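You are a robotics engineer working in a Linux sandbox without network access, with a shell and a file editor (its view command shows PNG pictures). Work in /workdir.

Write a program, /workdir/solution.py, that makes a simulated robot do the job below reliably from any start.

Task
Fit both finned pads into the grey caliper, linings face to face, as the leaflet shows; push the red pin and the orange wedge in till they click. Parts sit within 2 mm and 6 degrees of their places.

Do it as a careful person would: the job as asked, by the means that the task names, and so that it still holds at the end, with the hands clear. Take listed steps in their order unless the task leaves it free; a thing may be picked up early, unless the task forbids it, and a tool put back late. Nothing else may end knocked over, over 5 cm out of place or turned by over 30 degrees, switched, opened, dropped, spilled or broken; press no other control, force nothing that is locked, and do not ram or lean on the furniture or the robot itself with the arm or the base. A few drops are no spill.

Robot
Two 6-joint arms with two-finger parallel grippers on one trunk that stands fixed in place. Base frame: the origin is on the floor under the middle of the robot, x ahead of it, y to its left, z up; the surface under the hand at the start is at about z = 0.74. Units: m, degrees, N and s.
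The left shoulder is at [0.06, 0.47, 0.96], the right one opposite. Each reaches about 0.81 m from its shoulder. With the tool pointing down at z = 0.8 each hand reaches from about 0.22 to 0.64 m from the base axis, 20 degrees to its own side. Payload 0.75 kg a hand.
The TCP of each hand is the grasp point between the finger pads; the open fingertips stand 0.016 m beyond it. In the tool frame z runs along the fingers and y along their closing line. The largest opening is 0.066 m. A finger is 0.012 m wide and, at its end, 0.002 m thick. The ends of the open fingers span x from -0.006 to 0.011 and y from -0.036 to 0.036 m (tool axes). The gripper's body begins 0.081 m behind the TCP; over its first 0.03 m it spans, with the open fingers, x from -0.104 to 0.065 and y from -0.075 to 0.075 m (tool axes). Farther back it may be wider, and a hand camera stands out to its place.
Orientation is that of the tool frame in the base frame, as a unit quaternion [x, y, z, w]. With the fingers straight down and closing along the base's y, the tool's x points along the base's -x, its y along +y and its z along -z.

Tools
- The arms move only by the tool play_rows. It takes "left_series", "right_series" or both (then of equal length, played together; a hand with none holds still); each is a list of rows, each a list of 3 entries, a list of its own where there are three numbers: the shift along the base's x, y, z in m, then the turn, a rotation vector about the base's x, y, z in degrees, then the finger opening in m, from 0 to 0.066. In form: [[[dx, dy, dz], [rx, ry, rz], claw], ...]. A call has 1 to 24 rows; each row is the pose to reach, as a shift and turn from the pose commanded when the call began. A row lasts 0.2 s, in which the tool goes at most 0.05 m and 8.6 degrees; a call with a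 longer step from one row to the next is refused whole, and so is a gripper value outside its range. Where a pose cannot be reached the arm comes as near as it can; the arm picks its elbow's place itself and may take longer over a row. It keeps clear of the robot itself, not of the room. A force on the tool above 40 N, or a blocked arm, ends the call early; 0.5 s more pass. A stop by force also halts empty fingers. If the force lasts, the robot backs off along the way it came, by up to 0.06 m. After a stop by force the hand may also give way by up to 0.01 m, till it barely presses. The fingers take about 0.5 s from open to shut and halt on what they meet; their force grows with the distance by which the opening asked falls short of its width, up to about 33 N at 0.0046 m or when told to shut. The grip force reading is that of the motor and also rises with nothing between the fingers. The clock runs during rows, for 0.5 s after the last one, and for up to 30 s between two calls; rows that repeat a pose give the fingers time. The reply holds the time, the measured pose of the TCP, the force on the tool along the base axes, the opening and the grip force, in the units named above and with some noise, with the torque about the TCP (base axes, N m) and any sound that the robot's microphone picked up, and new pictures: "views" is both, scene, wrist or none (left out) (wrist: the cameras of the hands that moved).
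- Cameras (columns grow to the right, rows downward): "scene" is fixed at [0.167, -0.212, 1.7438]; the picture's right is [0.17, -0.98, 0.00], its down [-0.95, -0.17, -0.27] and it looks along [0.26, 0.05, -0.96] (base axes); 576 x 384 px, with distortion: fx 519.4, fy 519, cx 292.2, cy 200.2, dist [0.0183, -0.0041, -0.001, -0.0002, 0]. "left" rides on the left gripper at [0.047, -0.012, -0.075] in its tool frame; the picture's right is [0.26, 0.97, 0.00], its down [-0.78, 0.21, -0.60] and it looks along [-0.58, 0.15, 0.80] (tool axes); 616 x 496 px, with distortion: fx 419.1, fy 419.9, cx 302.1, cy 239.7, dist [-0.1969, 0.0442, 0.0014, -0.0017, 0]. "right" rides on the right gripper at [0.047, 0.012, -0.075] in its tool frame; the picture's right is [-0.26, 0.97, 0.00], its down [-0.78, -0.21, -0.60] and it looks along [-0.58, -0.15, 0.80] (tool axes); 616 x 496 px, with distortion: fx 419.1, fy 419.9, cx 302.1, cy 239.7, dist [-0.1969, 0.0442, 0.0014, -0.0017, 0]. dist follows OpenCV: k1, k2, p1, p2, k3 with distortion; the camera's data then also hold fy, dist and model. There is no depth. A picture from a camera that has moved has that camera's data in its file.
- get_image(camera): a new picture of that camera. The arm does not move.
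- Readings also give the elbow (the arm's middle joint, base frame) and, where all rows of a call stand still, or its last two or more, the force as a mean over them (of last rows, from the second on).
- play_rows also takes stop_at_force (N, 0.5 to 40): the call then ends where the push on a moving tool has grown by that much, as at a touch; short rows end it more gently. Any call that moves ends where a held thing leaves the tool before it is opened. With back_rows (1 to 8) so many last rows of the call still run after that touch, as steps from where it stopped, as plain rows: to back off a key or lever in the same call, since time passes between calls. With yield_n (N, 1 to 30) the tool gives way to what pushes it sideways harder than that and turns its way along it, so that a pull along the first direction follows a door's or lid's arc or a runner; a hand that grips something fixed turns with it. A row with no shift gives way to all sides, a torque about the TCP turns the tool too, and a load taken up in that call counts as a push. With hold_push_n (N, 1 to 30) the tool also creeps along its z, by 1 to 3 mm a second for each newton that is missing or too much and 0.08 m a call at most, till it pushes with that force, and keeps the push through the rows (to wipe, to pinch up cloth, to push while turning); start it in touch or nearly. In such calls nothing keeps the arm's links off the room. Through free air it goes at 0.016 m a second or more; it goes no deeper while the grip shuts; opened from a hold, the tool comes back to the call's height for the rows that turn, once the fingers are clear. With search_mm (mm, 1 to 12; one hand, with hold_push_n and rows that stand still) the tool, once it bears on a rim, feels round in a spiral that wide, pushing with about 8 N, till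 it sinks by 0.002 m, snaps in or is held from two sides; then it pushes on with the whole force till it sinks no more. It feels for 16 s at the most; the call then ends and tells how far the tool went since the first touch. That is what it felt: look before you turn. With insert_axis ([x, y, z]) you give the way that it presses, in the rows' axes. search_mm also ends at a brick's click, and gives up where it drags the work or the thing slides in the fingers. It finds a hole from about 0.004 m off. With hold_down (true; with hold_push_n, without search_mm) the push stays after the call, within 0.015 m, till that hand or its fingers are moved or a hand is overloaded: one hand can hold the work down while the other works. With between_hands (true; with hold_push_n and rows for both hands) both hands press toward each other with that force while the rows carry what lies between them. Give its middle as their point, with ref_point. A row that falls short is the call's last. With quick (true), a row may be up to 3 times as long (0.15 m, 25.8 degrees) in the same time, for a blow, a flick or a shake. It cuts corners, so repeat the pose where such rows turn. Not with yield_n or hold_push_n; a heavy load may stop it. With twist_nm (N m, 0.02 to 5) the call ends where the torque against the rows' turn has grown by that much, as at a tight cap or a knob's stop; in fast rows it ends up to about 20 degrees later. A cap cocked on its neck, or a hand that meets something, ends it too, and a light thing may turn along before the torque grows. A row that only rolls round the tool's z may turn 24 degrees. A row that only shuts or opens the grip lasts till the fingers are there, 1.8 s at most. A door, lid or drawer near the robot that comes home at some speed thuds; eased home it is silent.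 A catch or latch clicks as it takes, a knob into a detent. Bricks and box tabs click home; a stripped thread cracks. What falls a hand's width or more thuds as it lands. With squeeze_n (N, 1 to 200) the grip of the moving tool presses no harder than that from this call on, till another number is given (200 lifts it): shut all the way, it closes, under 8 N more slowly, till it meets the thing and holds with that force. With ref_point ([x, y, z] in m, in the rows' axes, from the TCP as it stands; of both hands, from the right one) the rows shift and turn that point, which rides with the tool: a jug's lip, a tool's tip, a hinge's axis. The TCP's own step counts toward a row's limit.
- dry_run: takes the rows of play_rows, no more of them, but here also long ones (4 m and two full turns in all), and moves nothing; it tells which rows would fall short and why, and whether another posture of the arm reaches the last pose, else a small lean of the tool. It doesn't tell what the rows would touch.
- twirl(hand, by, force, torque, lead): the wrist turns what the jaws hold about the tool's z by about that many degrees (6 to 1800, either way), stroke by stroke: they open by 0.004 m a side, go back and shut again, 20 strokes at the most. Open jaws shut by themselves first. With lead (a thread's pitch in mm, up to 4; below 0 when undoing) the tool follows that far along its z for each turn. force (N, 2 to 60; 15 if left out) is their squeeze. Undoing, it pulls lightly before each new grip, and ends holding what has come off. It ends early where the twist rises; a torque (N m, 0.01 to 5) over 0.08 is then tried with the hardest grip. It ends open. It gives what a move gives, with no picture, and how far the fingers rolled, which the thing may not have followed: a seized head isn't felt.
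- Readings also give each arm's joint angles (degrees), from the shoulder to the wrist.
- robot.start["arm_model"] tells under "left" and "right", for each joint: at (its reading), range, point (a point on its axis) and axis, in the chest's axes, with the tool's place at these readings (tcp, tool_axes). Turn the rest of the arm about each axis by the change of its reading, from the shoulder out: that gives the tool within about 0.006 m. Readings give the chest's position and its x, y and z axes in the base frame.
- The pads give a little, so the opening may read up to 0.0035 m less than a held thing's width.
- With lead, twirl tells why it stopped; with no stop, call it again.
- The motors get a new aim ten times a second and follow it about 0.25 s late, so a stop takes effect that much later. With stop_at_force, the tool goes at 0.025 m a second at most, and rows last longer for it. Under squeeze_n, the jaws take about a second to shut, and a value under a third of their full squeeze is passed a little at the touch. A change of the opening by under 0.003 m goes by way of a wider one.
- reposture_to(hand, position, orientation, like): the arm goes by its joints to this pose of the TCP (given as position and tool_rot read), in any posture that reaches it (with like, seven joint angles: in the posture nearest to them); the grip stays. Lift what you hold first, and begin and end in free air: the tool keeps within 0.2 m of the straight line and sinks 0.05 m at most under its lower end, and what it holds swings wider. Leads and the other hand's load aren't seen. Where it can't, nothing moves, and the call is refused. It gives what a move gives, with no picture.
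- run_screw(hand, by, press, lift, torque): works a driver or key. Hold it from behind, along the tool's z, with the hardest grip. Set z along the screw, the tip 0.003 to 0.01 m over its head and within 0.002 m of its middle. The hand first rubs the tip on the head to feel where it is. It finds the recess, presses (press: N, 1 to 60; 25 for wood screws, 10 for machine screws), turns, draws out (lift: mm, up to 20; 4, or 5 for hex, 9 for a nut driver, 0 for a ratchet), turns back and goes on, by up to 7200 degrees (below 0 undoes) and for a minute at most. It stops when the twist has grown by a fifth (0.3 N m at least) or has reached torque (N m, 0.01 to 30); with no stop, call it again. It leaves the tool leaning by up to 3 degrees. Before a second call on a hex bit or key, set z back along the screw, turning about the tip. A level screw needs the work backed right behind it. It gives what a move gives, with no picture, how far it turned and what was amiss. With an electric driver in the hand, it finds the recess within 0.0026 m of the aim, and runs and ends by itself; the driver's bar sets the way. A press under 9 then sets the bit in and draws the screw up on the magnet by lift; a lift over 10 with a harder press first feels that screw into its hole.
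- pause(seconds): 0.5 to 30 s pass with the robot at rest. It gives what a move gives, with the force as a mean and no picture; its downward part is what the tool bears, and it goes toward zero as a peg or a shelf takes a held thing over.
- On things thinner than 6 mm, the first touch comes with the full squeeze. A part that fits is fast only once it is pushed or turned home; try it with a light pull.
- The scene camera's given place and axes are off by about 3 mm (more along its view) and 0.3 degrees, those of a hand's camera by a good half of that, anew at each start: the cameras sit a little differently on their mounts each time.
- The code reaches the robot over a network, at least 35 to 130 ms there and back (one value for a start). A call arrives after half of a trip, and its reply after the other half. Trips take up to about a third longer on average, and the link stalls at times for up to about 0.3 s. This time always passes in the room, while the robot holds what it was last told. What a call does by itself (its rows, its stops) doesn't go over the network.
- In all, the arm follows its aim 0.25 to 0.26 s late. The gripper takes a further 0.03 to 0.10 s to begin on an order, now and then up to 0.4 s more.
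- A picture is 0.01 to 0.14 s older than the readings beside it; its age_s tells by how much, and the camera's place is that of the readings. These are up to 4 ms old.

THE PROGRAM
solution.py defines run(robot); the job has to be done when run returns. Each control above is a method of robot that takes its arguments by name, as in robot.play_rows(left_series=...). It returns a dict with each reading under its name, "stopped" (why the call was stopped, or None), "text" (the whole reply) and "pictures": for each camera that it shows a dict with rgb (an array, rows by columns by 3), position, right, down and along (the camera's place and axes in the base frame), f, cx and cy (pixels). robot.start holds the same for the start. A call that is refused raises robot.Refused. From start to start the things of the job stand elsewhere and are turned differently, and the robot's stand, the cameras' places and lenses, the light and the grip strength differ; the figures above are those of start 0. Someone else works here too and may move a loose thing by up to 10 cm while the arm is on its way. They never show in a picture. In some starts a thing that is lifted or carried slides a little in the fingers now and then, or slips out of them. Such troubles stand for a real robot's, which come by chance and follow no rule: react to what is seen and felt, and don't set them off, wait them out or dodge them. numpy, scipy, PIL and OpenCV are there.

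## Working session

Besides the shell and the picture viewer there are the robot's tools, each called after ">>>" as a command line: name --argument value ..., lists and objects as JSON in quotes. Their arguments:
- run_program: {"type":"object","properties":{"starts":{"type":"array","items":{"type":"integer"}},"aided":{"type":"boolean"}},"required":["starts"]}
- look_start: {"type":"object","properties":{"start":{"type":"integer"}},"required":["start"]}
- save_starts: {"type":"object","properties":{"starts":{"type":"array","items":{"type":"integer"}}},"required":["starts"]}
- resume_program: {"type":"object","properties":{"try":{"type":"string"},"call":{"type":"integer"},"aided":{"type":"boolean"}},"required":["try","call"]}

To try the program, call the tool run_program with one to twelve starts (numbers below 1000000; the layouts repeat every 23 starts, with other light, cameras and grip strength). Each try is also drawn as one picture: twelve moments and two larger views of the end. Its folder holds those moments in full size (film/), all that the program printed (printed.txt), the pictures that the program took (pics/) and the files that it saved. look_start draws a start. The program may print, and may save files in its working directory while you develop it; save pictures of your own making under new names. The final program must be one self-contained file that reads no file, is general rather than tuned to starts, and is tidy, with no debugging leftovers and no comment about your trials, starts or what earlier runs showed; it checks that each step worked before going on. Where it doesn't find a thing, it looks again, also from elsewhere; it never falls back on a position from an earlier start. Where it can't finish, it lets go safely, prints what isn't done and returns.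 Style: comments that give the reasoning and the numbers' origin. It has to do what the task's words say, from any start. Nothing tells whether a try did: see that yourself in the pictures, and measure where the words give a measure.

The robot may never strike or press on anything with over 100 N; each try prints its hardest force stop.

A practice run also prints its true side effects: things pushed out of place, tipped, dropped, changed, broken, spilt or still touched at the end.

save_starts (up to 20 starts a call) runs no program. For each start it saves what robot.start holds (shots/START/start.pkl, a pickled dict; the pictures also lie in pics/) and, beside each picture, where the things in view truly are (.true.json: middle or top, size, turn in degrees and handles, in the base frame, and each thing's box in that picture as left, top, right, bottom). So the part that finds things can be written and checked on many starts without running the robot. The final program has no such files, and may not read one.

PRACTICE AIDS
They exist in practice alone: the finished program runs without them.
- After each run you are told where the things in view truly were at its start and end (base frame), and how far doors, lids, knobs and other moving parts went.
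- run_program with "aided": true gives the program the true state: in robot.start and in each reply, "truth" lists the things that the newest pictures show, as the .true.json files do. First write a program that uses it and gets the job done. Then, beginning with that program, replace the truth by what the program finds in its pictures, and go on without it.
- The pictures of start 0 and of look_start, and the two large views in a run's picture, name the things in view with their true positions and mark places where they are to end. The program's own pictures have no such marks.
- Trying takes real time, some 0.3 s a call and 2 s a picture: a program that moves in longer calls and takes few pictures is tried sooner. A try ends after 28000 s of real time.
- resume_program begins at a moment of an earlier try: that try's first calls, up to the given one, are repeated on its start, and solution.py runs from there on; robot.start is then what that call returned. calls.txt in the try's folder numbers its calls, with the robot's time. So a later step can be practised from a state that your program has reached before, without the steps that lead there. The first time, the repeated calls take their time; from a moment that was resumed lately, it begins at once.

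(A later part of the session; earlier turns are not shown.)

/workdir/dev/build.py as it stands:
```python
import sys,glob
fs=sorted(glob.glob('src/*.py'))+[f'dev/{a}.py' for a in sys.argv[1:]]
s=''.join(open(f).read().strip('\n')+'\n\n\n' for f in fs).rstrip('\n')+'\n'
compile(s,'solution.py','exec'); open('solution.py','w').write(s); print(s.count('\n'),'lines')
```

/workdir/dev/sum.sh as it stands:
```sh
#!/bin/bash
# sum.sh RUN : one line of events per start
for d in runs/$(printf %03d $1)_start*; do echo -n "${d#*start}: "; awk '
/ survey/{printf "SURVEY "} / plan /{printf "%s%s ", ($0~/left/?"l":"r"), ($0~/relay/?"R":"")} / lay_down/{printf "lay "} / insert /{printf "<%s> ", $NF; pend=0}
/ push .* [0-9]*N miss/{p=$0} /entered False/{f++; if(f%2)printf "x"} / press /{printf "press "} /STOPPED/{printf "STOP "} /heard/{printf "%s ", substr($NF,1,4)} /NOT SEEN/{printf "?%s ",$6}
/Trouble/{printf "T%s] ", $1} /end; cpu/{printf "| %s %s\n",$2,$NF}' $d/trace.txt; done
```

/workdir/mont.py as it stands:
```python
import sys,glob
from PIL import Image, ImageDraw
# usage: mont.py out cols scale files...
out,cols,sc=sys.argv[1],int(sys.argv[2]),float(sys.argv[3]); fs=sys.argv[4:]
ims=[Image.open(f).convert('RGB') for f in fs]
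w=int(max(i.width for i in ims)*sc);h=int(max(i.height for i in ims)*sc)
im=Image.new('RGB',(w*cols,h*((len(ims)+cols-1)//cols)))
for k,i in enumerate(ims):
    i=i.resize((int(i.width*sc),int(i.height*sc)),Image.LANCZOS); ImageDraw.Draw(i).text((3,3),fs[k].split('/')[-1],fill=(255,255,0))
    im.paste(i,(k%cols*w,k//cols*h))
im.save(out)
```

>>> run_program --starts '[184,186,188,190,194,197,200,206]'

```text
start 184: the program ran to its end; ended at 702 s after 298 calls; force stops 0; side effects: none; picture: runs/035_start184/film.png
truly, at the start (base frame, m): finned pad middle [0.412, -0.123, 0.743], turned -56.0 degrees; finned pad middle [0.401, -0.014, 0.749], turned 179.0 degrees; pad pin middle [0.407, -0.224, 0.766], turned -5.0 degrees; transport wedge middle [0.471, -0.252, 0.779], turned -109.0 degrees; pad board middle [0.342, -0.01, 0.752], turned -91.0 degrees; address label middle [0.54, -0.44, 0.815], turned -90.0 degrees; chain box middle [0.375, -0.38, 0.754], turned -2.0 degrees; pin board middle [0.439, -0.239, 0.754], turned -109.0 degrees; cleat box middle [0.36, -0.46, 0.753], turned 3.0 degrees; sealant bottle middle [0.335, -0.535, 0.777], turned -90.0 degrees; label feeder middle [0.566, -0.44, 0.777], turned -90.0 degrees; bar end stopper middle [0.4, 0.292, 0.768], turned -90.0 degrees; rim tape roll middle [0.42, -0.535, 0.753], turned -90.0 degrees
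truly, at the end (base frame, m): finned pad middle [0.5, -0.063, 0.835], turned 90.0 degrees; finned pad middle [0.5, -0.077, 0.834], turned -90.0 degrees; pad pin middle [0.5, -0.077, 0.837], turned -180.0 degrees; transport wedge middle [0.5, -0.07, 0.847], turned -90.0 degrees; lock collar middle [0.4, 0.353, 0.772], turned 2.0 degrees; bar end stopper middle [0.4, 0.292, 0.768], turned -90.0 degrees; chain box middle [0.375, -0.38, 0.754], turned -2.0 degrees; flanged grip middle [0.4, 0.447, 0.772], turned -3.0 degrees; cleat box middle [0.36, -0.46, 0.753], turned 3.0 degrees; right grip rest middle [0.4, 0.41, 0.756], turned -90.0 degrees; sealant bottle middle [0.335, -0.535, 0.777], turned -90.0 degrees; pin board middle [0.436, -0.239, 0.754], turned -110.0 degrees; address label middle [0.54, -0.44, 0.815], turned -90.0 degrees; rim tape roll middle [0.42, -0.535, 0.753], turned -90.0 degrees; label feeder middle [0.566, -0.44, 0.777], turned -90.0 degrees; pad board middle [0.342, -0.01, 0.752], turned -91.0 degrees
truly, parts that move: shipping carton left bottom flap turns from 90 (shut) to 0 (open) degrees: 0 at the start, 0 to 0 on the way, 0 at the end; shipping carton left wall turns from 90 (shut) to 0 (open) degrees: 2 at the start, 2 to 2 on the way, 2 at the end
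Both pads, the pin and the wedge are fitted.

start 186: the program ran to its end; ended at 704 s after 312 calls; force stops 0; side effects: none; picture: runs/035_start186/film.png
truly, at the start (base frame, m): finned pad middle [0.312, 0.078, 0.743], turned -24.0 degrees; finned pad middle [0.401, 0.208, 0.751], turned -118.0 degrees; pad pin middle [0.389, -0.174, 0.766], turned -22.0 degrees; transport wedge middle [0.443, -0.219, 0.779], turned -126.0 degrees; pad board middle [0.39, 0.14, 0.752], turned -81.0 degrees; bar end stopper middle [0.35, 0.342, 0.768], turned -90.0 degrees; pin board middle [0.415, -0.198, 0.754], turned -126.0 degrees; brake leaflet middle [0.66, 0.051, 0.873], turned -83.0 degrees; chain box middle [0.325, -0.33, 0.754], turned -2.0 degrees; lock collar middle [0.35, 0.403, 0.772], turned 2.0 degrees; address label middle [0.49, -0.39, 0.815], turned -90.0 degrees; cleat box middle [0.31, -0.41, 0.753], turned 3.0 degrees; right grip rest middle [0.35, 0.46, 0.756], turned -90.0 degrees; label feeder middle [0.516, -0.39, 0.777], turned -90.0 degrees; sealant bottle middle [0.285, -0.485, 0.777], turned -90.0 degrees
truly, at the end (base frame, m): finned pad middle [0.45, -0.027, 0.834], turned -90.0 degrees; finned pad middle [0.45, -0.013, 0.835], turned 90.0 degrees; pad pin middle [0.45, -0.028, 0.836], turned 1.0 degrees; transport wedge middle [0.45, -0.02, 0.847], turned -90.0 degrees; bar end stopper middle [0.35, 0.342, 0.768], turned -90.0 degrees; lock collar middle [0.35, 0.403, 0.772], turned 2.0 degrees; chain box middle [0.325, -0.33, 0.754], turned -2.0 degrees; cleat box middle [0.31, -0.41, 0.753], turned 3.0 degrees; address label middle [0.49, -0.39, 0.815], turned -90.0 degrees; sealant bottle middle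 [0.285, -0.485, 0.777], turned -90.0 degrees; flanged grip middle [0.35, 0.497, 0.772], turned -3.0 degrees; right grip rest middle [0.35, 0.46, 0.756], turned -90.0 degrees; rim tape roll middle [0.37, -0.485, 0.753], turned -90.0 degrees; pin board middle [0.416, -0.198, 0.754], turned -126.0 degrees; label feeder middle [0.516, -0.39, 0.777], turned -90.0 degrees; pad board middle [0.39, 0.14, 0.752], turned -81.0 degrees
truly, parts that move: shipping carton left bottom flap turns from 90 (shut) to 0 (open) degrees: 0 at the start, 0 to 0 on the way, 0 at the end; shipping carton left wall turns from 90 (shut) to 0 (open) degrees: 2 at the start, 2 to 2 on the way, 2 at the end; shipping carton front bottom flap turns from 90 (shut) to 0 (open) degrees: 0 at the start, 0 to 0 on the way, 0 at the end
Both pads, the pin and the wedge are fitted.

start 188: the program ran to its end; ended at 835 s after 377 calls; force stops 0; side effects: none; picture: runs/035_start188/film.png
truly, at the start (base frame, m): finned pad middle [0.42, -0.005, 0.749], turned 92.0 degrees; finned pad middle [0.321, 0.258, 0.743], turned 164.0 degrees; pad pin middle [0.388, -0.111, 0.766], turned 24.0 degrees; transport wedge middle [0.458, -0.103, 0.779], turned -80.0 degrees; chain box middle [0.325, -0.28, 0.754], turned -2.0 degrees; pin board middle [0.424, -0.109, 0.754], turned -80.0 degrees; address label middle [0.49, -0.34, 0.815], turned -90.0 degrees; cleat box middle [0.31, -0.36, 0.753], turned 3.0 degrees; pad board middle [0.4, 0.165, 0.752], turned -90.0 degrees; label feeder middle [0.516, -0.34, 0.777], turned -90.0 degrees; sealant bottle middle [0.285, -0.435, 0.777], turned -90.0 degrees; rim tape roll middle [0.37, -0.435, 0.753], turned -90.0 degrees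; brake leaflet middle [0.665, -0.011, 0.873], turned -89.0 degrees; bar end stopper middle [0.35, 0.392, 0.768], turned -90.0 degrees
truly, at the end (base frame, m): finned pad middle [0.45, 0.037, 0.835], turned 90.0 degrees; finned pad middle [0.45, 0.023, 0.834], turned -90.0 degrees; pad pin middle [0.45, 0.022, 0.836], turned 0.0 degrees; transport wedge middle [0.45, 0.03, 0.847], turned -89.0 degrees; bar end stopper middle [0.35, 0.392, 0.768], turned -90.0 degrees; sealant bottle middle [0.285, -0.435, 0.777], turned -90.0 degrees; cleat box middle [0.31, -0.36, 0.753], turned 3.0 degrees; address label middle [0.49, -0.34, 0.815], turned -90.0 degrees; chain box middle [0.325, -0.28, 0.754], turned -2.0 degrees; lock collar middle [0.35, 0.453, 0.772], turned 2.0 degrees; rim tape roll middle [0.37, -0.435, 0.753], turned -90.0 degrees; right grip rest middle [0.35, 0.51, 0.756], turned -90.0 degrees; label feeder middle [0.516, -0.34, 0.777], turned -90.0 degrees; flanged grip middle [0.35, 0.547, 0.772], turned -3.0 degrees; pad board middle [0.4, 0.165, 0.752], turned -90.0 degrees; shipping carton left bottom flap middle [0.328, -0.585, 0.748], turned to 0.0 degrees (shut 90.0, open 0.0)
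truly, parts that move: shipping carton left bottom flap turns from 90 (shut) to 0 (open) degrees: 0 at the start, 0 to 0 on the way, 0 at the end; shipping carton left wall turns from 90 (shut) to 0 (open) degrees: 2 at the start, 2 to 2 on the way, 2 at the end; shipping carton front bottom flap turns from 90 (shut) to 0 (open) degrees: 0 at the start, 0 to 0 on the way, 0 at the end; shipping carton left top flap turns from 90 (shut) to 0 (open) degrees: 0 at the start, 0 to 0 on the way, 0 at the end
Trouble: the first pad does not enter the caliper.
Both pads, the pin and the wedge are fitted.

start 190: the program ran to its end; ended at 682 s after 283 calls; force stops 0; side effects: none; picture: runs/035_start190/film.png
truly, at the start (base frame, m): finned pad middle [0.456, 0.273, 0.743], turned 125.0 degrees; finned pad middle [0.293, -0.039, 0.743], turned -173.0 degrees; pad pin middle [0.393, -0.069, 0.766], turned 10.0 degrees; transport wedge middle [0.463, -0.077, 0.779], turned -93.0 degrees; pad board middle [0.4, 0.215, 0.752], turned -90.0 degrees; chain box middle [0.325, -0.23, 0.754], turned -2.0 degrees; pin board middle [0.428, -0.074, 0.754], turned -93.0 degrees; address label middle [0.49, -0.29, 0.815], turned -90.0 degrees; cleat box middle [0.31, -0.31, 0.753], turned 3.0 degrees; label feeder middle [0.516, -0.29, 0.777], turned -90.0 degrees; sealant bottle middle [0.285, -0.385, 0.777], turned -90.0 degrees; bar end stopper middle [0.35, 0.442, 0.768], turned -90.0 degrees; brake leaflet middle [0.661, 0.12, 0.873], turned -96.0 degrees; rim tape roll middle [0.37, -0.385, 0.753], turned -90.0 degrees; lock collar middle [0.35, 0.504, 0.772], turned 2.0 degrees
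truly, at the end (base frame, m): finned pad middle [0.45, 0.087, 0.834], turned 90.0 degrees; finned pad middle [0.45, 0.073, 0.834], turned -90.0 degrees; pad pin middle [0.45, 0.073, 0.836], turned 1.0 degrees; transport wedge middle [0.45, 0.08, 0.847], turned 89.0 degrees; sealant bottle middle [0.285, -0.385, 0.777], turned -90.0 degrees; cleat box middle [0.31, -0.31, 0.753], turned 3.0 degrees; rim tape roll middle [0.37, -0.385, 0.753], turned -90.0 degrees; address label middle [0.49, -0.29, 0.815], turned -90.0 degrees; chain box middle [0.325, -0.23, 0.754], turned -2.0 degrees; pad board middle [0.4, 0.215, 0.752], turned -90.0 degrees; label feeder middle [0.516, -0.29, 0.777], turned -90.0 degrees; shipping carton left bottom flap middle [0.328, -0.535, 0.748], turned to 0.0 degrees (shut 90.0, open 0.0); right grip rest middle [0.35, 0.56, 0.756], turned -90.0 degrees; shipping carton left wall middle [0.415, -0.535, 0.748], turned to 2.0 degrees (shut 90.0, open 0.0); shipping carton front bottom flap middle [0.324, -0.565, 0.742], turned to 0.0 degrees (shut 90.0, open 0.0); flanged grip middle [0.35, 0.597, 0.772], turned -3.0 degrees
truly, parts that move: shipping carton left bottom flap turns from 90 (shut) to 0 (open) degrees: 0 at the start, 0 to 0 on the way, 0 at the end; shipping carton left wall turns from 90 (shut) to 0 (open) degrees: 2 at the start, 2 to 2 on the way, 2 at the end; shipping carton front bottom flap turns from 90 (shut) to 0 (open) degrees: 0 at the start, 0 to 0 on the way, 0 at the end; shipping carton left top flap turns from 90 (shut) to 0 (open) degrees: 0 at the start, 0 to 0 on the way, 0 at the end; shipping carton front top flap turns from 90 (shut) to 0 (open) degrees: 0 at the start, 0 to 0 on the way, 0 at the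 end
Trouble: there is no room for the fingers at the wedge.
Trouble: the right arm fell short.
Both pads, the pin and the wedge are fitted.

start 194: the program ran to its end; ended at 789 s after 304 calls; force stops 0; side effects: none; picture: runs/035_start194/film.png
truly, at the start (base frame, m): finned pad middle [0.481, -0.062, 0.743], turned -94.0 degrees; finned pad middle [0.401, -0.057, 0.743], turned 150.0 degrees; pad pin middle [0.315, -0.189, 0.766], turned 20.0 degrees; transport wedge middle [0.385, -0.187, 0.779], turned -84.0 degrees; pad board middle [0.45, 0.015, 0.752], turned -90.0 degrees; bar end stopper middle [0.4, 0.242, 0.768], turned -90.0 degrees; pin board middle [0.351, -0.189, 0.754], turned -84.0 degrees; lock collar middle [0.4, 0.304, 0.772], turned 2.0 degrees; chain box middle [0.375, -0.43, 0.754], turned -2.0 degrees; address label middle [0.54, -0.49, 0.815], turned -90.0 degrees; cleat box middle [0.36, -0.51, 0.753], turned 3.0 degrees; right grip rest middle [0.4, 0.36, 0.756], turned -90.0 degrees; brake leaflet middle [0.705, -0.122, 0.873], turned -96.0 degrees; flanged grip middle [0.4, 0.397, 0.772], turned -3.0 degrees; label feeder middle [0.566, -0.49, 0.777], turned -90.0 degrees; sealant bottle middle [0.335, -0.585, 0.777], turned -90.0 degrees
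truly, at the end (base frame, m): finned pad middle [0.5, -0.113, 0.835], turned 90.0 degrees; finned pad middle [0.5, -0.127, 0.834], turned -90.0 degrees; pad pin middle [0.5, -0.128, 0.836], turned 0.0 degrees; transport wedge middle [0.5, -0.12, 0.847], turned 91.0 degrees; flanged grip middle [0.4, 0.397, 0.772], turned -3.0 degrees; lock collar middle [0.4, 0.304, 0.772], turned 2.0 degrees; bar end stopper middle [0.4, 0.242, 0.768], turned -90.0 degrees; chain box middle [0.375, -0.43, 0.754], turned -2.0 degrees; right grip rest middle [0.4, 0.36, 0.756], turned -90.0 degrees; pin board middle [0.35, -0.189, 0.754], turned -84.0 degrees; cleat box middle [0.36, -0.51, 0.753], turned 3.0 degrees; address label middle [0.54, -0.49, 0.815], turned -90.0 degrees; sealant bottle middle [0.335, -0.585, 0.777], turned -90.0 degrees; rim tape roll middle [0.42, -0.585, 0.753], turned -90.0 degrees; label feeder middle [0.566, -0.49, 0.777], turned -90.0 degrees
Trouble: stopped in row 10 (left hand): the held thing left the tool.
Trouble: the left hand does not hold the pad.
Both pads, the pin and the wedge are fitted.

start 197: the program ran to its end; ended at 699 s after 312 calls; force stops 0; side effects: none; picture: runs/035_start197/film.png
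truly, at the start (base frame, m): finned pad middle [0.432, 0.297, 0.743], turned -6.0 degrees; finned pad middle [0.341, 0.127, 0.743], turned -61.0 degrees; pad pin middle [0.366, -0.053, 0.766], turned -20.0 degrees; transport wedge middle [0.422, -0.095, 0.779], turned -124.0 degrees; pin board middle [0.393, -0.075, 0.754], turned -124.0 degrees; chain box middle [0.375, -0.23, 0.754], turned -2.0 degrees; pad board middle [0.45, 0.215, 0.752], turned -90.0 degrees; cleat box middle [0.36, -0.31, 0.753], turned 3.0 degrees; bar end stopper middle [0.4, 0.442, 0.768], turned -90.0 degrees; address label middle [0.54, -0.29, 0.815], turned -90.0 degrees
truly, at the end (base frame, m): finned pad middle [0.5, 0.087, 0.834], turned 90.0 degrees; finned pad middle [0.5, 0.073, 0.834], turned -90.0 degrees; pad pin middle [0.5, 0.073, 0.836], turned 0.0 degrees; transport wedge middle [0.5, 0.08, 0.847], turned -91.0 degrees; sealant bottle middle [0.335, -0.385, 0.777], turned -90.0 degrees; cleat box middle [0.36, -0.31, 0.753], turned 3.0 degrees; bar end stopper middle [0.4, 0.442, 0.768], turned -90.0 degrees; rim tape roll middle [0.42, -0.385, 0.753], turned -90.0 degrees; chain box middle [0.375, -0.23, 0.754], turned -2.0 degrees; lock collar middle [0.4, 0.503, 0.772], turned 2.0 degrees; address label middle [0.54, -0.29, 0.815], turned -90.0 degrees; pad board middle [0.45, 0.215, 0.752], turned -90.0 degrees; shipping carton left bottom flap middle [0.378, -0.535, 0.748], turned to 0.0 degrees (shut 90.0, open 0.0); label feeder middle [0.566, -0.29, 0.777], turned -90.0 degrees; shipping carton front bottom flap middle [0.374, -0.565, 0.742], turned to 0.0 degrees (shut 90.0, open 0.0); right grip rest middle [0.4, 0.56, 0.756], turned -90.0 degrees
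truly, parts that move: shipping carton left bottom flap turns from 90 (shut) to 0 (open) degrees: 0 at the start, 0 to 0 on the way, 0 at the end; shipping carton front bottom flap turns from 90 (shut) to 0 (open) degrees: 0 at the start, 0 to 0 on the way, 0 at the end; shipping carton left wall turns from 90 (shut) to 0 (open) degrees: 2 at the start, 2 to 2 on the way, 2 at the end; shipping carton left top flap turns from 90 (shut) to 0 (open) degrees: 0 at the start, 0 to 0 on the way, 0 at the end
Trouble: the second pad has slid too far in the fingers.
Both pads, the pin and the wedge are fitted.

start 200: the program ran to its end; ended at 600 s after 240 calls; force stops 0; side effects: none; picture: runs/035_start200/film.png
truly, at the start (base frame, m): finned pad middle [0.386, -0.058, 0.743], turned 130.0 degrees; finned pad middle [0.565, -0.248, 0.743], turned -143.0 degrees; pad pin middle [0.43, -0.228, 0.766], turned -14.0 degrees; transport wedge middle [0.49, -0.264, 0.779], turned -118.0 degrees; pad board middle [0.45, 0.015, 0.752], turned -90.0 degrees; chain box middle [0.375, -0.43, 0.754], turned -2.0 degrees; bar end stopper middle [0.4, 0.242, 0.768], turned -90.0 degrees; pin board middle [0.459, -0.247, 0.754], turned -118.0 degrees; address label middle [0.54, -0.49, 0.815], turned -90.0 degrees; cleat box middle [0.36, -0.51, 0.753], turned 3.0 degrees; lock collar middle [0.4, 0.303, 0.772], turned 2.0 degrees; sealant bottle middle [0.335, -0.585, 0.777], turned -90.0 degrees; label feeder middle [0.566, -0.49, 0.777], turned -90.0 degrees; rim tape roll middle [0.42, -0.585, 0.753], turned -90.0 degrees; brake leaflet middle [0.714, -0.127, 0.873], turned -89.0 degrees; right grip rest middle [0.4, 0.36, 0.756], turned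 -90.0 degrees
truly, at the end (base frame, m): finned pad middle [0.5, -0.127, 0.834], turned -90.0 degrees; finned pad middle [0.5, -0.113, 0.834], turned 90.0 degrees; pad pin middle [0.5, -0.127, 0.836], turned 1.0 degrees; transport wedge middle [0.5, -0.12, 0.847], turned -89.0 degrees; lock collar middle [0.4, 0.303, 0.772], turned 2.0 degrees; flanged grip middle [0.4, 0.397, 0.772], turned -3.0 degrees; bar end stopper middle [0.4, 0.242, 0.768], turned -90.0 degrees; chain box middle [0.375, -0.43, 0.754], turned -2.0 degrees; right grip rest middle [0.4, 0.36, 0.756], turned -90.0 degrees; cleat box middle [0.36, -0.51, 0.753], turned 3.0 degrees; pin board middle [0.459, -0.247, 0.754], turned -118.0 degrees; address label middle [0.54, -0.49, 0.815], turned -90.0 degrees; sealant bottle middle [0.335, -0.585, 0.777], turned -90.0 degrees; rim tape roll middle [0.42, -0.585, 0.753], turned -90.0 degrees; label feeder middle [0.566, -0.49, 0.777], turned -90.0 degrees
truly, parts that move: shipping carton left top flap turns from 90 (shut) to 0 (open) degrees: 0 at the start, 0 to 0 on the way, 0 at the end; shipping carton left wall turns from 90 (shut) to 0 (open) degrees: 2 at the start, 2 to 2 on the way, 2 at the end
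Both pads, the pin and the wedge are fitted.

start 206: the program ran to its end; ended at 1674 s after 596 calls; force stops 0; side effects: none; picture: runs/035_start206/film.png
truly, at the start (base frame, m): finned pad middle [0.364, 0.289, 0.743], turned -8.0 degrees; finned pad middle [0.521, 0.193, 0.743], turned -46.0 degrees; pad pin middle [0.362, -0.026, 0.766], turned 12.0 degrees; transport wedge middle [0.432, -0.032, 0.779], turned -92.0 degrees; pad board middle [0.45, 0.265, 0.752], turned -90.0 degrees; bar end stopper middle [0.4, 0.492, 0.768], turned -90.0 degrees; lock collar middle [0.4, 0.554, 0.772], turned 2.0 degrees; pin board middle [0.397, -0.031, 0.754], turned -92.0 degrees; chain box middle [0.375, -0.18, 0.754], turned -2.0 degrees; right grip rest middle [0.4, 0.61, 0.756], turned -90.0 degrees; cleat box middle [0.36, -0.26, 0.753], turned 3.0 degrees; flanged grip middle [0.4, 0.647, 0.772], turned -3.0 degrees; address label middle [0.54, -0.24, 0.815], turned -90.0 degrees; brake leaflet middle [0.723, 0.109, 0.873], turned -89.0 degrees; sealant bottle middle [0.335, -0.335, 0.777], turned -90.0 degrees
truly, at the end (base frame, m): finned pad middle [0.5, 0.123, 0.834], turned -90.0 degrees; finned pad middle [0.5, 0.137, 0.834], turned 90.0 degrees; transport wedge middle [0.5, 0.13, 0.847], turned -90.0 degrees; sealant bottle middle [0.335, -0.335, 0.777], turned -90.0 degrees; cleat box middle [0.36, -0.26, 0.753], turned 3.0 degrees; rim tape roll middle [0.42, -0.335, 0.753], turned -90.0 degrees; shipping carton left bottom flap middle [0.378, -0.485, 0.748], turned to 0.0 degrees (shut 90.0, open 0.0); pad board middle [0.45, 0.265, 0.752], turned -90.0 degrees; chain box middle [0.375, -0.18, 0.754], turned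 -2.0 degrees; address label middle [0.54, -0.24, 0.815], turned -90.0 degrees; shipping carton front bottom flap middle [0.374, -0.515, 0.742], turned to 0.0 degrees (shut 90.0, open 0.0); shipping carton left wall middle [0.465, -0.485, 0.748], turned to 2.0 degrees (shut 90.0, open 0.0); shipping carton middle [0.465, -0.515, 0.742], turned -90.0 degrees; label feeder middle [0.566, -0.24, 0.777], turned -90.0 degrees; right grip rest middle [0.4, 0.61, 0.756], turned -90.0 degrees; shipping carton left top flap middle [0.553, -0.485, 0.748], turned to 0.0 degrees (shut 90.0, open 0.0)
truly, parts that move: shipping carton left bottom flap turns from 90 (shut) to 0 (open) degrees: 0 at the start, 0 to 0 on the way, 0 at the end; shipping carton front bottom flap turns from 90 (shut) to 0 (open) degrees: 0 at the start, 0 to 0 on the way, 0 at the end; shipping carton left wall turns from 90 (shut) to 0 (open) degrees: 2 at the start, 2 to 2 on the way, 2 at the end; shipping carton left top flap turns from 90 (shut) to 0 (open) degrees: 0 at the start, 0 to 0 on the way, 0 at the end; shipping carton front top flap turns from 90 (shut) to 0 (open) degrees: 0 at the start, 0 to 0 on the way, 0 at the end
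Trouble: stopped in row 7 (left hand): the held thing left the tool.
Trouble: the left hand does not hold the wedge.
Trouble: the left hand does not hold the wedge.
Trouble: the wedge is not to be found.
Trouble: the left hand does not hold the wedge.
Trouble: the left hand does not hold the wedge.
Trouble: the left hand does not hold the wedge.
Trouble: the left hand does not hold the wedge.
Both pads, the pin and the wedge are fitted.
```

View /workdir/runs/035_start206/film.png

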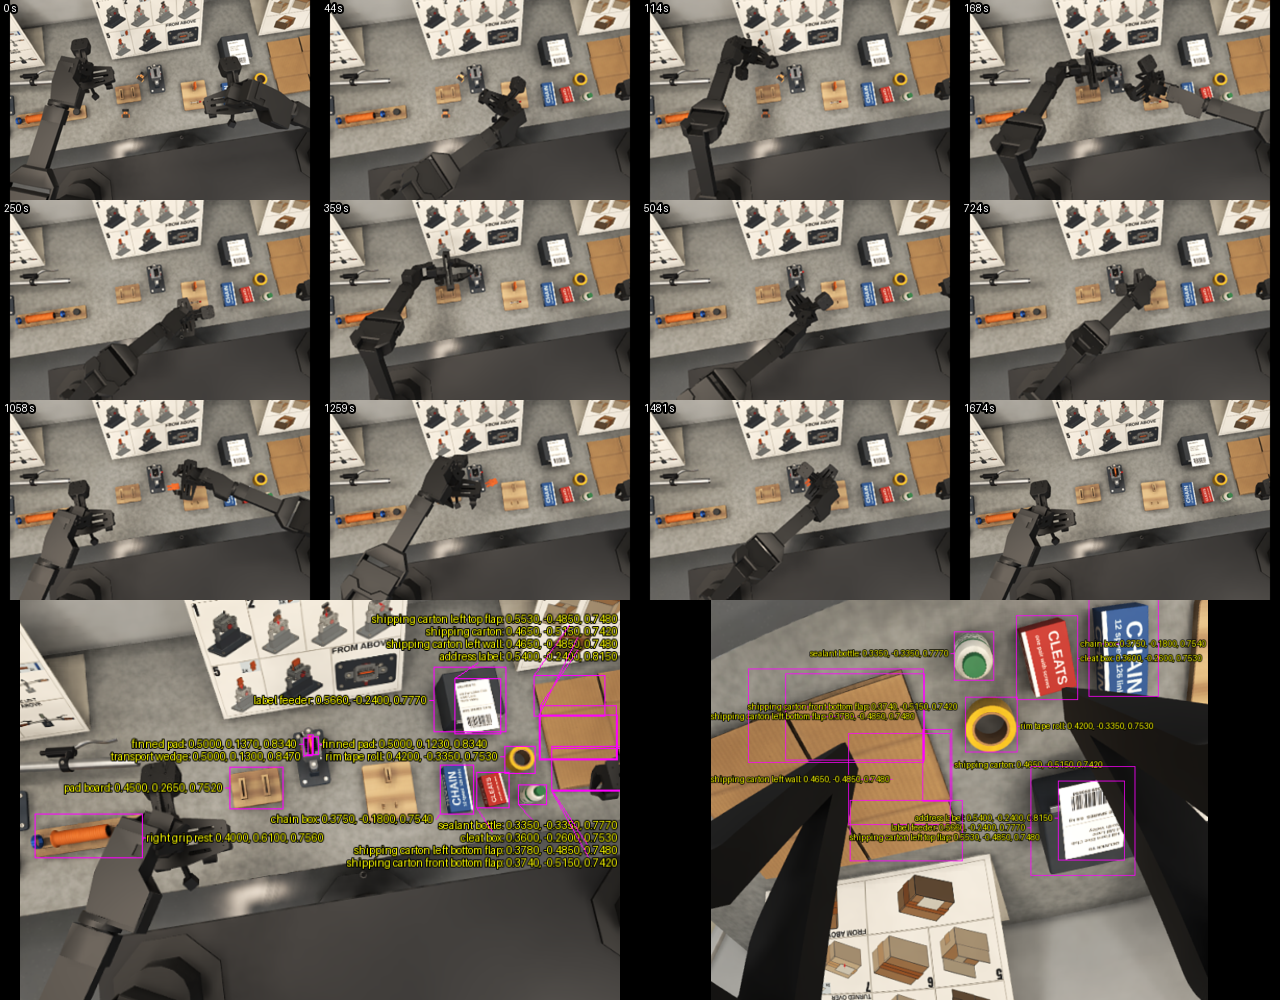

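```bash
cd /workdir; ls runs/035_start206; ls runs/035_start206/pics | grep png | tr '\n' ' ' | sed 's/.png//g'; head -c 600 runs/035_start206/pics/$(ls runs/035_start206/pics | grep json | tail -1)
```

```text
calls.txt
film
film.png
pics
printed.txt
solution.py
000_left 000_right 000_scene 005_right 007_right 010_right 014_left 016_left 019_left 022_left 025_left 027_left 032_right 034_right 039_right 043_left 046_left 049_left 051_left 056_left 058_left 063_left 067_left 070_right 072_left 073_right 078_right 091_right 093_right 097_left 099_left 102_left 104_left 108_left 116_left 119_left 124_right 126_right 131_right 142_left 145_right 149_left 151_left 155_left 159_left 161_right 163_left 164_right 167_right 177_left 180_left 183_right 185_right 189_right 191_right 200_right 203_right 205_left 207_right 208_left 215_left 233_left 236_right 248_left 251_right 253_right 257_left 259_left 261_left 265_left 271_left 274_right 276_right 278_right 280_right 283_left 285_left 287_left 290_left 292_left 296_right 298_right 301_right 304_left 307_left 309_left 321_right 324_right 326_right 328_right 330_right 334_left 336_left 338_left 340_left 342_left 346_right 348_right 351_right 353_right 357_left 360_right 362_right 364_right 366_right 369_left 372_left 374_left 376_left 378_left 382_right 384_right 387_right 390_left 392_left 394_left 400_left 402_left 406_right 408_right 410_right 413_left 415_left 417_left 419_left 421_left 425_right 427_right 430_right 433_left 435_left 437_left 445_left 448_right 451_right 453_right 455_right 458_left 460_left 462_left 464_left 466_left 470_right 472_right 475_right 478_left 480_left 482_left 489_left 491_left 494_right 496_right 498_right 501_left 504_left 506_left 508_left 510_left 514_right 516_right 518_right 522_left 524_left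 526_left 535_left 538_right 540_right 542_right 544_right 547_left 549_left 551_left 554_left 556_left 560_right 562_right 564_right 567_left 583_left 586_right 590_left 592_left 603_left 610_left 612_left 614_left 616_left 620_left 623_left 625_right 627_left 628_right 632_right 647_right 649_right {"position": [0.4093, 0.0297, 0.9499], "right": [-0.2215, -0.5835, -0.7813], "down": [-0.9215, 0.3872, -0.0279], "along": [0.3188, 0.7139, -0.6236], "f": 419.1, "cx": 302.1, "cy": 239.7, "fy": 419.9, "dist": [-0.1969, 0.0442, 0.0014, -0.0017, 0], "model": "radial", "age_s": 0.103}
```

```bash
cd /workdir && P=runs/035_start206/pics; python3 mont.py v/a.png 5 0.5 $(for n in 309_left 336_left 348_right 392_left 394_left 400_left 402_left 430_right 437_left 445_left 482_left 489_left 491_left 526_left 535_left 567_left 583_left 592_left 647_right 649_right; do echo $P/$n.png; done)
```

```text
(no output)
```

View /workdir/v/a.png

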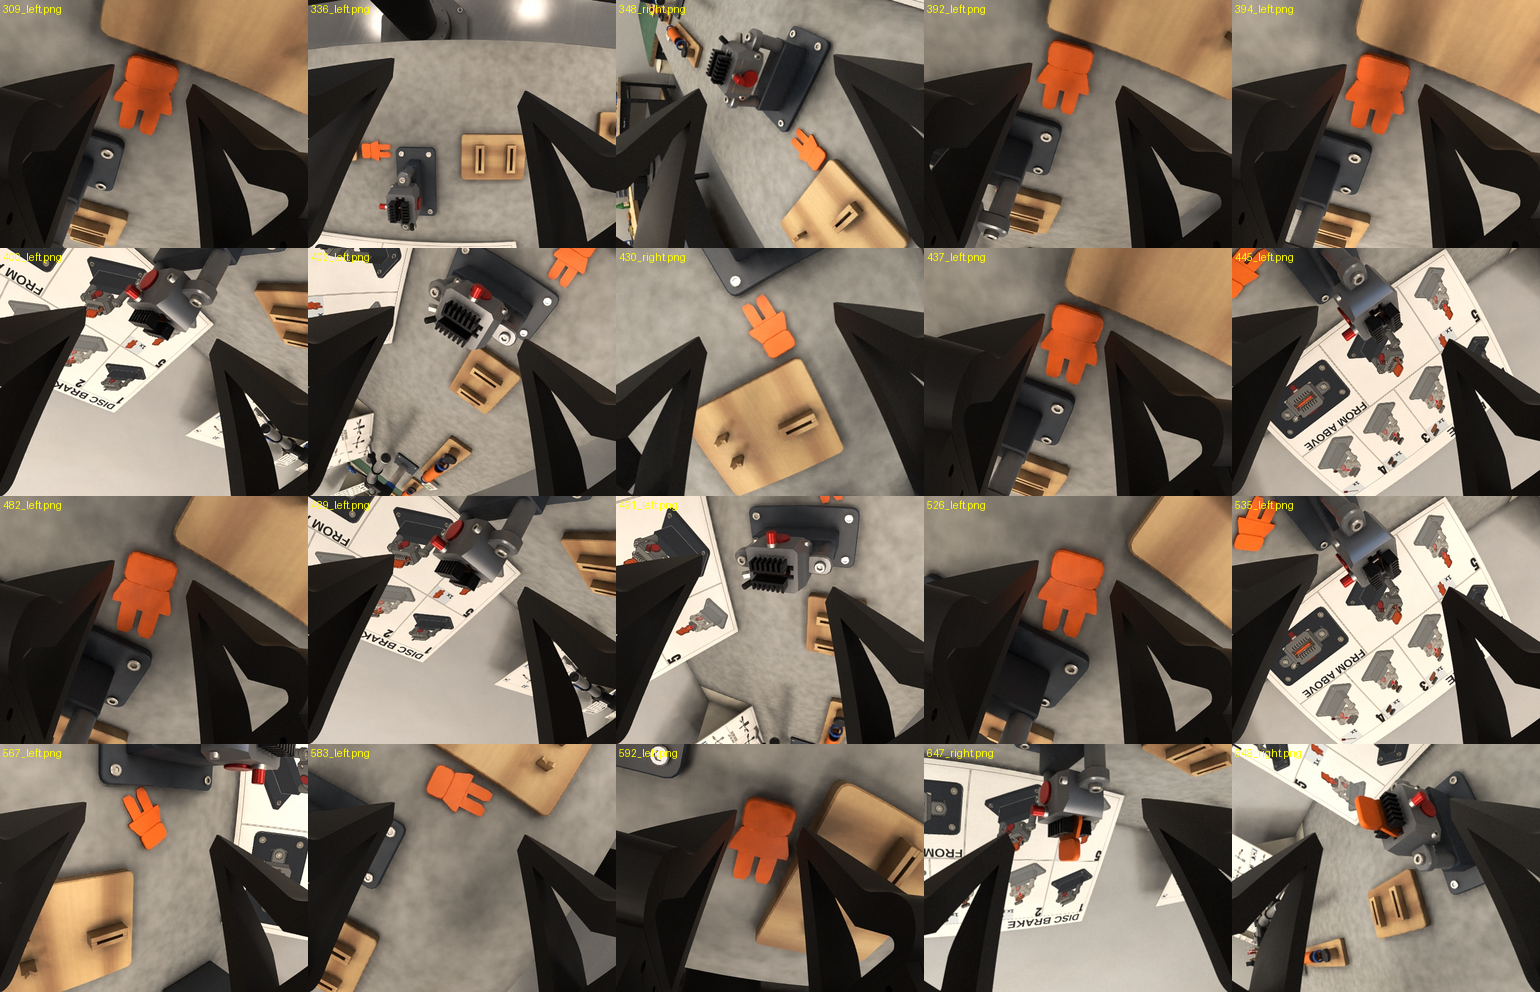

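```bash
cd /workdir && python3 dev/build.py hooks
```

```text
2133 lines
```

>>> run_program --starts '[188,190,197,206]'

```text
start 188: the program ran to its end; ended at 685 s after 291 calls; force stops 0; side effects: none; picture: runs/036_start188/film.png
truly, at the start (base frame, m): finned pad middle [0.42, -0.005, 0.749], turned 92.0 degrees; finned pad middle [0.321, 0.258, 0.743], turned 164.0 degrees; pad pin middle [0.388, -0.111, 0.766], turned 24.0 degrees; transport wedge middle [0.458, -0.103, 0.779], turned -80.0 degrees; chain box middle [0.325, -0.28, 0.754], turned -2.0 degrees; pin board middle [0.424, -0.109, 0.754], turned -80.0 degrees; address label middle [0.49, -0.34, 0.815], turned -90.0 degrees; cleat box middle [0.31, -0.36, 0.753], turned 3.0 degrees; pad board middle [0.4, 0.165, 0.752], turned -90.0 degrees; label feeder middle [0.516, -0.34, 0.777], turned -90.0 degrees; sealant bottle middle [0.285, -0.435, 0.777], turned -90.0 degrees; rim tape roll middle [0.37, -0.435, 0.753], turned -90.0 degrees; brake leaflet middle [0.665, -0.011, 0.873], turned -89.0 degrees; bar end stopper middle [0.35, 0.392, 0.768], turned -90.0 degrees
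truly, at the end (base frame, m): finned pad middle [0.45, 0.037, 0.834], turned 90.0 degrees; finned pad middle [0.45, 0.023, 0.834], turned -90.0 degrees; pad pin middle [0.45, 0.023, 0.837], turned 0.0 degrees; transport wedge middle [0.45, 0.03, 0.847], turned -89.0 degrees; bar end stopper middle [0.35, 0.392, 0.768], turned -90.0 degrees; sealant bottle middle [0.285, -0.435, 0.777], turned -90.0 degrees; cleat box middle [0.31, -0.36, 0.753], turned 3.0 degrees; lock collar middle [0.35, 0.453, 0.772], turned 2.0 degrees; address label middle [0.49, -0.34, 0.815], turned -90.0 degrees; chain box middle [0.325, -0.28, 0.754], turned -2.0 degrees; rim tape roll middle [0.37, -0.435, 0.753], turned -90.0 degrees; right grip rest middle [0.35, 0.51, 0.756], turned -90.0 degrees; label feeder middle [0.516, -0.34, 0.777], turned -90.0 degrees; flanged grip middle [0.35, 0.547, 0.772], turned -3.0 degrees; pad board middle [0.4, 0.165, 0.752], turned -90.0 degrees; shipping carton left bottom flap middle [0.328, -0.585, 0.748], turned to 0.0 degrees (shut 90.0, open 0.0)
truly, parts that move: shipping carton left bottom flap turns from 90 (shut) to 0 (open) degrees: 0 at the start, 0 to 0 on the way, 0 at the end; shipping carton left wall turns from 90 (shut) to 0 (open) degrees: 2 at the start, 2 to 2 on the way, 2 at the end; shipping carton front bottom flap turns from 90 (shut) to 0 (open) degrees: 0 at the start, 0 to 0 on the way, 0 at the end; shipping carton left top flap turns from 90 (shut) to 0 (open) degrees: 0 at the start, 0 to 0 on the way, 0 at the end
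Both pads, the pin and the wedge are fitted.

start 190: the program ran to its end; ended at 653 s after 268 calls; force stops 0; side effects: none; picture: runs/036_start190/film.png
truly, at the start (base frame, m): finned pad middle [0.456, 0.273, 0.743], turned 125.0 degrees; finned pad middle [0.293, -0.039, 0.743], turned -173.0 degrees; pad pin middle [0.393, -0.069, 0.766], turned 10.0 degrees; transport wedge middle [0.463, -0.077, 0.779], turned -93.0 degrees; pad board middle [0.4, 0.215, 0.752], turned -90.0 degrees; chain box middle [0.325, -0.23, 0.754], turned -2.0 degrees; pin board middle [0.428, -0.074, 0.754], turned -93.0 degrees; address label middle [0.49, -0.29, 0.815], turned -90.0 degrees; cleat box middle [0.31, -0.31, 0.753], turned 3.0 degrees; label feeder middle [0.516, -0.29, 0.777], turned -90.0 degrees; sealant bottle middle [0.285, -0.385, 0.777], turned -90.0 degrees; bar end stopper middle [0.35, 0.442, 0.768], turned -90.0 degrees; brake leaflet middle [0.661, 0.12, 0.873], turned -96.0 degrees; rim tape roll middle [0.37, -0.385, 0.753], turned -90.0 degrees; lock collar middle [0.35, 0.504, 0.772], turned 2.0 degrees
truly, at the end (base frame, m): finned pad middle [0.45, 0.087, 0.834], turned 90.0 degrees; finned pad middle [0.45, 0.073, 0.834], turned -90.0 degrees; pad pin middle [0.45, 0.073, 0.837], turned 0.0 degrees; transport wedge middle [0.45, 0.08, 0.847], turned 90.0 degrees; sealant bottle middle [0.285, -0.385, 0.777], turned -90.0 degrees; cleat box middle [0.31, -0.31, 0.753], turned 3.0 degrees; rim tape roll middle [0.37, -0.385, 0.753], turned -90.0 degrees; address label middle [0.49, -0.29, 0.815], turned -90.0 degrees; chain box middle [0.325, -0.23, 0.754], turned -2.0 degrees; pad board middle [0.4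, 0.215, 0.752], turned -90.0 degrees; label feeder middle [0.516, -0.29, 0.777], turned -90.0 degrees; shipping carton left bottom flap middle [0.328, -0.535, 0.748], turned to 0.0 degrees (shut 90.0, open 0.0); shipping carton left wall middle [0.415, -0.535, 0.748], turned to 2.0 degrees (shut 90.0, open 0.0); right grip rest middle [0.35, 0.56, 0.756], turned -90.0 degrees; shipping carton front bottom flap middle [0.324, -0.565, 0.742], turned to 0.0 degrees (shut 90.0, open 0.0); flanged grip middle [0.35, 0.597, 0.772], turned -3.0 degrees
truly, parts that move: shipping carton left bottom flap turns from 90 (shut) to 0 (open) degrees: 0 at the start, 0 to 0 on the way, 0 at the end; shipping carton left wall turns from 90 (shut) to 0 (open) degrees: 2 at the start, 2 to 2 on the way, 2 at the end; shipping carton front bottom flap turns from 90 (shut) to 0 (open) degrees: 0 at the start, 0 to 0 on the way, 0 at the end; shipping carton left top flap turns from 90 (shut) to 0 (open) degrees: 0 at the start, 0 to 0 on the way, 0 at the end; shipping carton front top flap turns from 90 (shut) to 0 (open) degrees: 0 at the start, 0 to 0 on the way, 0 at the end
Trouble: no hand can take the wedge as it lies.
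Both pads, the pin and the wedge are fitted.

start 197: the program ran to its end; ended at 701 s after 279 calls; force stops 0; side effects: none; picture: runs/036_start197/film.png
truly, at the start (base frame, m): finned pad middle [0.432, 0.297, 0.743], turned -6.0 degrees; finned pad middle [0.341, 0.127, 0.743], turned -61.0 degrees; pad pin middle [0.366, -0.053, 0.766], turned -20.0 degrees; transport wedge middle [0.422, -0.095, 0.779], turned -124.0 degrees; pin board middle [0.393, -0.075, 0.754], turned -124.0 degrees; chain box middle [0.375, -0.23, 0.754], turned -2.0 degrees; pad board middle [0.45, 0.215, 0.752], turned -90.0 degrees; cleat box middle [0.36, -0.31, 0.753], turned 3.0 degrees; bar end stopper middle [0.4, 0.442, 0.768], turned -90.0 degrees; address label middle [0.54, -0.29, 0.815], turned -90.0 degrees
truly, at the end (base frame, m): finned pad middle [0.5, 0.087, 0.834], turned 90.0 degrees; finned pad middle [0.5, 0.073, 0.834], turned -90.0 degrees; pad pin middle [0.5, 0.073, 0.837], turned 0.0 degrees; transport wedge middle [0.5, 0.08, 0.847], turned -91.0 degrees; sealant bottle middle [0.335, -0.385, 0.777], turned -90.0 degrees; cleat box middle [0.36, -0.31, 0.753], turned 3.0 degrees; bar end stopper middle [0.4, 0.442, 0.768], turned -90.0 degrees; rim tape roll middle [0.42, -0.385, 0.753], turned -90.0 degrees; chain box middle [0.375, -0.23, 0.754], turned -2.0 degrees; lock collar middle [0.4, 0.503, 0.772], turned 2.0 degrees; address label middle [0.54, -0.29, 0.815], turned -90.0 degrees; pad board middle [0.45, 0.215, 0.752], turned -90.0 degrees; shipping carton left bottom flap middle [0.378, -0.535, 0.748], turned to 0.0 degrees (shut 90.0, open 0.0); label feeder middle [0.566, -0.29, 0.777], turned -90.0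 degrees; right grip rest middle [0.4, 0.56, 0.756], turned -90.0 degrees; shipping carton front bottom flap middle [0.374, -0.565, 0.742], turned to 0.0 degrees (shut 90.0, open 0.0)
truly, parts that move: shipping carton left bottom flap turns from 90 (shut) to 0 (open) degrees: 0 at the start, 0 to 0 on the way, 0 at the end; shipping carton front bottom flap turns from 90 (shut) to 0 (open) degrees: 0 at the start, 0 to 0 on the way, 0 at the end; shipping carton left wall turns from 90 (shut) to 0 (open) degrees: 2 at the start, 2 to 2 on the way, 2 at the end; shipping carton left top flap turns from 90 (shut) to 0 (open) degrees: 0 at the start, 0 to 0 on the way, 0 at the end
Trouble: the wedge is not to be found.
Both pads, the pin and the wedge are fitted.

start 206: the program ran to its end; ended at 665 s after 264 calls; force stops 0; side effects: none; picture: runs/036_start206/film.png
truly, at the start (base frame, m): finned pad middle [0.364, 0.289, 0.743], turned -8.0 degrees; finned pad middle [0.521, 0.193, 0.743], turned -46.0 degrees; pad pin middle [0.362, -0.026, 0.766], turned 12.0 degrees; transport wedge middle [0.432, -0.032, 0.779], turned -92.0 degrees; pad board middle [0.45, 0.265, 0.752], turned -90.0 degrees; bar end stopper middle [0.4, 0.492, 0.768], turned -90.0 degrees; lock collar middle [0.4, 0.554, 0.772], turned 2.0 degrees; pin board middle [0.397, -0.031, 0.754], turned -92.0 degrees; chain box middle [0.375, -0.18, 0.754], turned -2.0 degrees; right grip rest middle [0.4, 0.61, 0.756], turned -90.0 degrees; cleat box middle [0.36, -0.26, 0.753], turned 3.0 degrees; flanged grip middle [0.4, 0.647, 0.772], turned -3.0 degrees; address label middle [0.54, -0.24, 0.815], turned -90.0 degrees; brake leaflet middle [0.723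, 0.109, 0.873], turned -89.0 degrees; sealant bottle middle [0.335, -0.335, 0.777], turned -90.0 degrees
truly, at the end (base frame, m): finned pad middle [0.5, 0.123, 0.834], turned -90.0 degrees; finned pad middle [0.5, 0.137, 0.834], turned 90.0 degrees; pad pin middle [0.5, 0.123, 0.836], turned 0.0 degrees; transport wedge middle [0.5, 0.13, 0.847], turned -90.0 degrees; sealant bottle middle [0.335, -0.335, 0.777], turned -90.0 degrees; cleat box middle [0.36, -0.26, 0.753], turned 3.0 degrees; rim tape roll middle [0.42, -0.335, 0.753], turned -90.0 degrees; shipping carton left bottom flap middle [0.378, -0.485, 0.748], turned to 0.0 degrees (shut 90.0, open 0.0); chain box middle [0.375, -0.18, 0.754], turned -2.0 degrees; pad board middle [0.45, 0.265, 0.752], turned -90.0 degrees; address label middle [0.54, -0.24, 0.815], turned -90.0 degrees; shipping carton front bottom flap middle [0.374, -0.515, 0.742], turned to 0.0 degrees (shut 90.0, open 0.0); shipping carton left wall middle [0.465, -0.485, 0.748], turned to 2.0 degrees (shut 90.0, open 0.0); shipping carton middle [0.465, -0.515, 0.742], turned -90.0 degrees; label feeder middle [0.566, -0.24, 0.777], turned -90.0 degrees; shipping carton left top flap middle [0.553, -0.485, 0.748], turned to 0.0 degrees (shut 90.0, open 0.0)
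truly, parts that move: shipping carton left bottom flap turns from 90 (shut) to 0 (open) degrees: 0 at the start, 0 to 0 on the way, 0 at the end; shipping carton front bottom flap turns from 90 (shut) to 0 (open) degrees: 0 at the start, 0 to 0 on the way, 0 at the end; shipping carton left wall turns from 90 (shut) to 0 (open) degrees: 2 at the start, 2 to 2 on the way, 2 at the end; shipping carton left top flap turns from 90 (shut) to 0 (open) degrees: 0 at the start, 0 to 0 on the way, 0 at the end; shipping carton front top flap turns from 90 (shut) to 0 (open) degrees: 0 at the start, 0 to 0 on the way, 0 at the end
Both pads, the pin and the wedge are fitted.
```

```bash
cd /workdir && bash dev/sum.sh 36
```

```text
188: SURVEY l <pad> rR lay r <pad> xxxr <pin> press snap r <wedge> snap pop' press snap | 685s] 215s
190: SURVEY l <pad> lR lay r <pad> xr <pin> snap T[194] T[198] rR lay r <wedge> snap | 652s] 220s
197: SURVEY l <pad> press lR lay r <pad> r <pin> press snap T[213] SURVEY l <wedge> snap | 701s] 242s
206: SURVEY l <pad> lR lay rR lay l <pad> r <pin> snap l <wedge> snap pop' press snap | 664s] 194s
```

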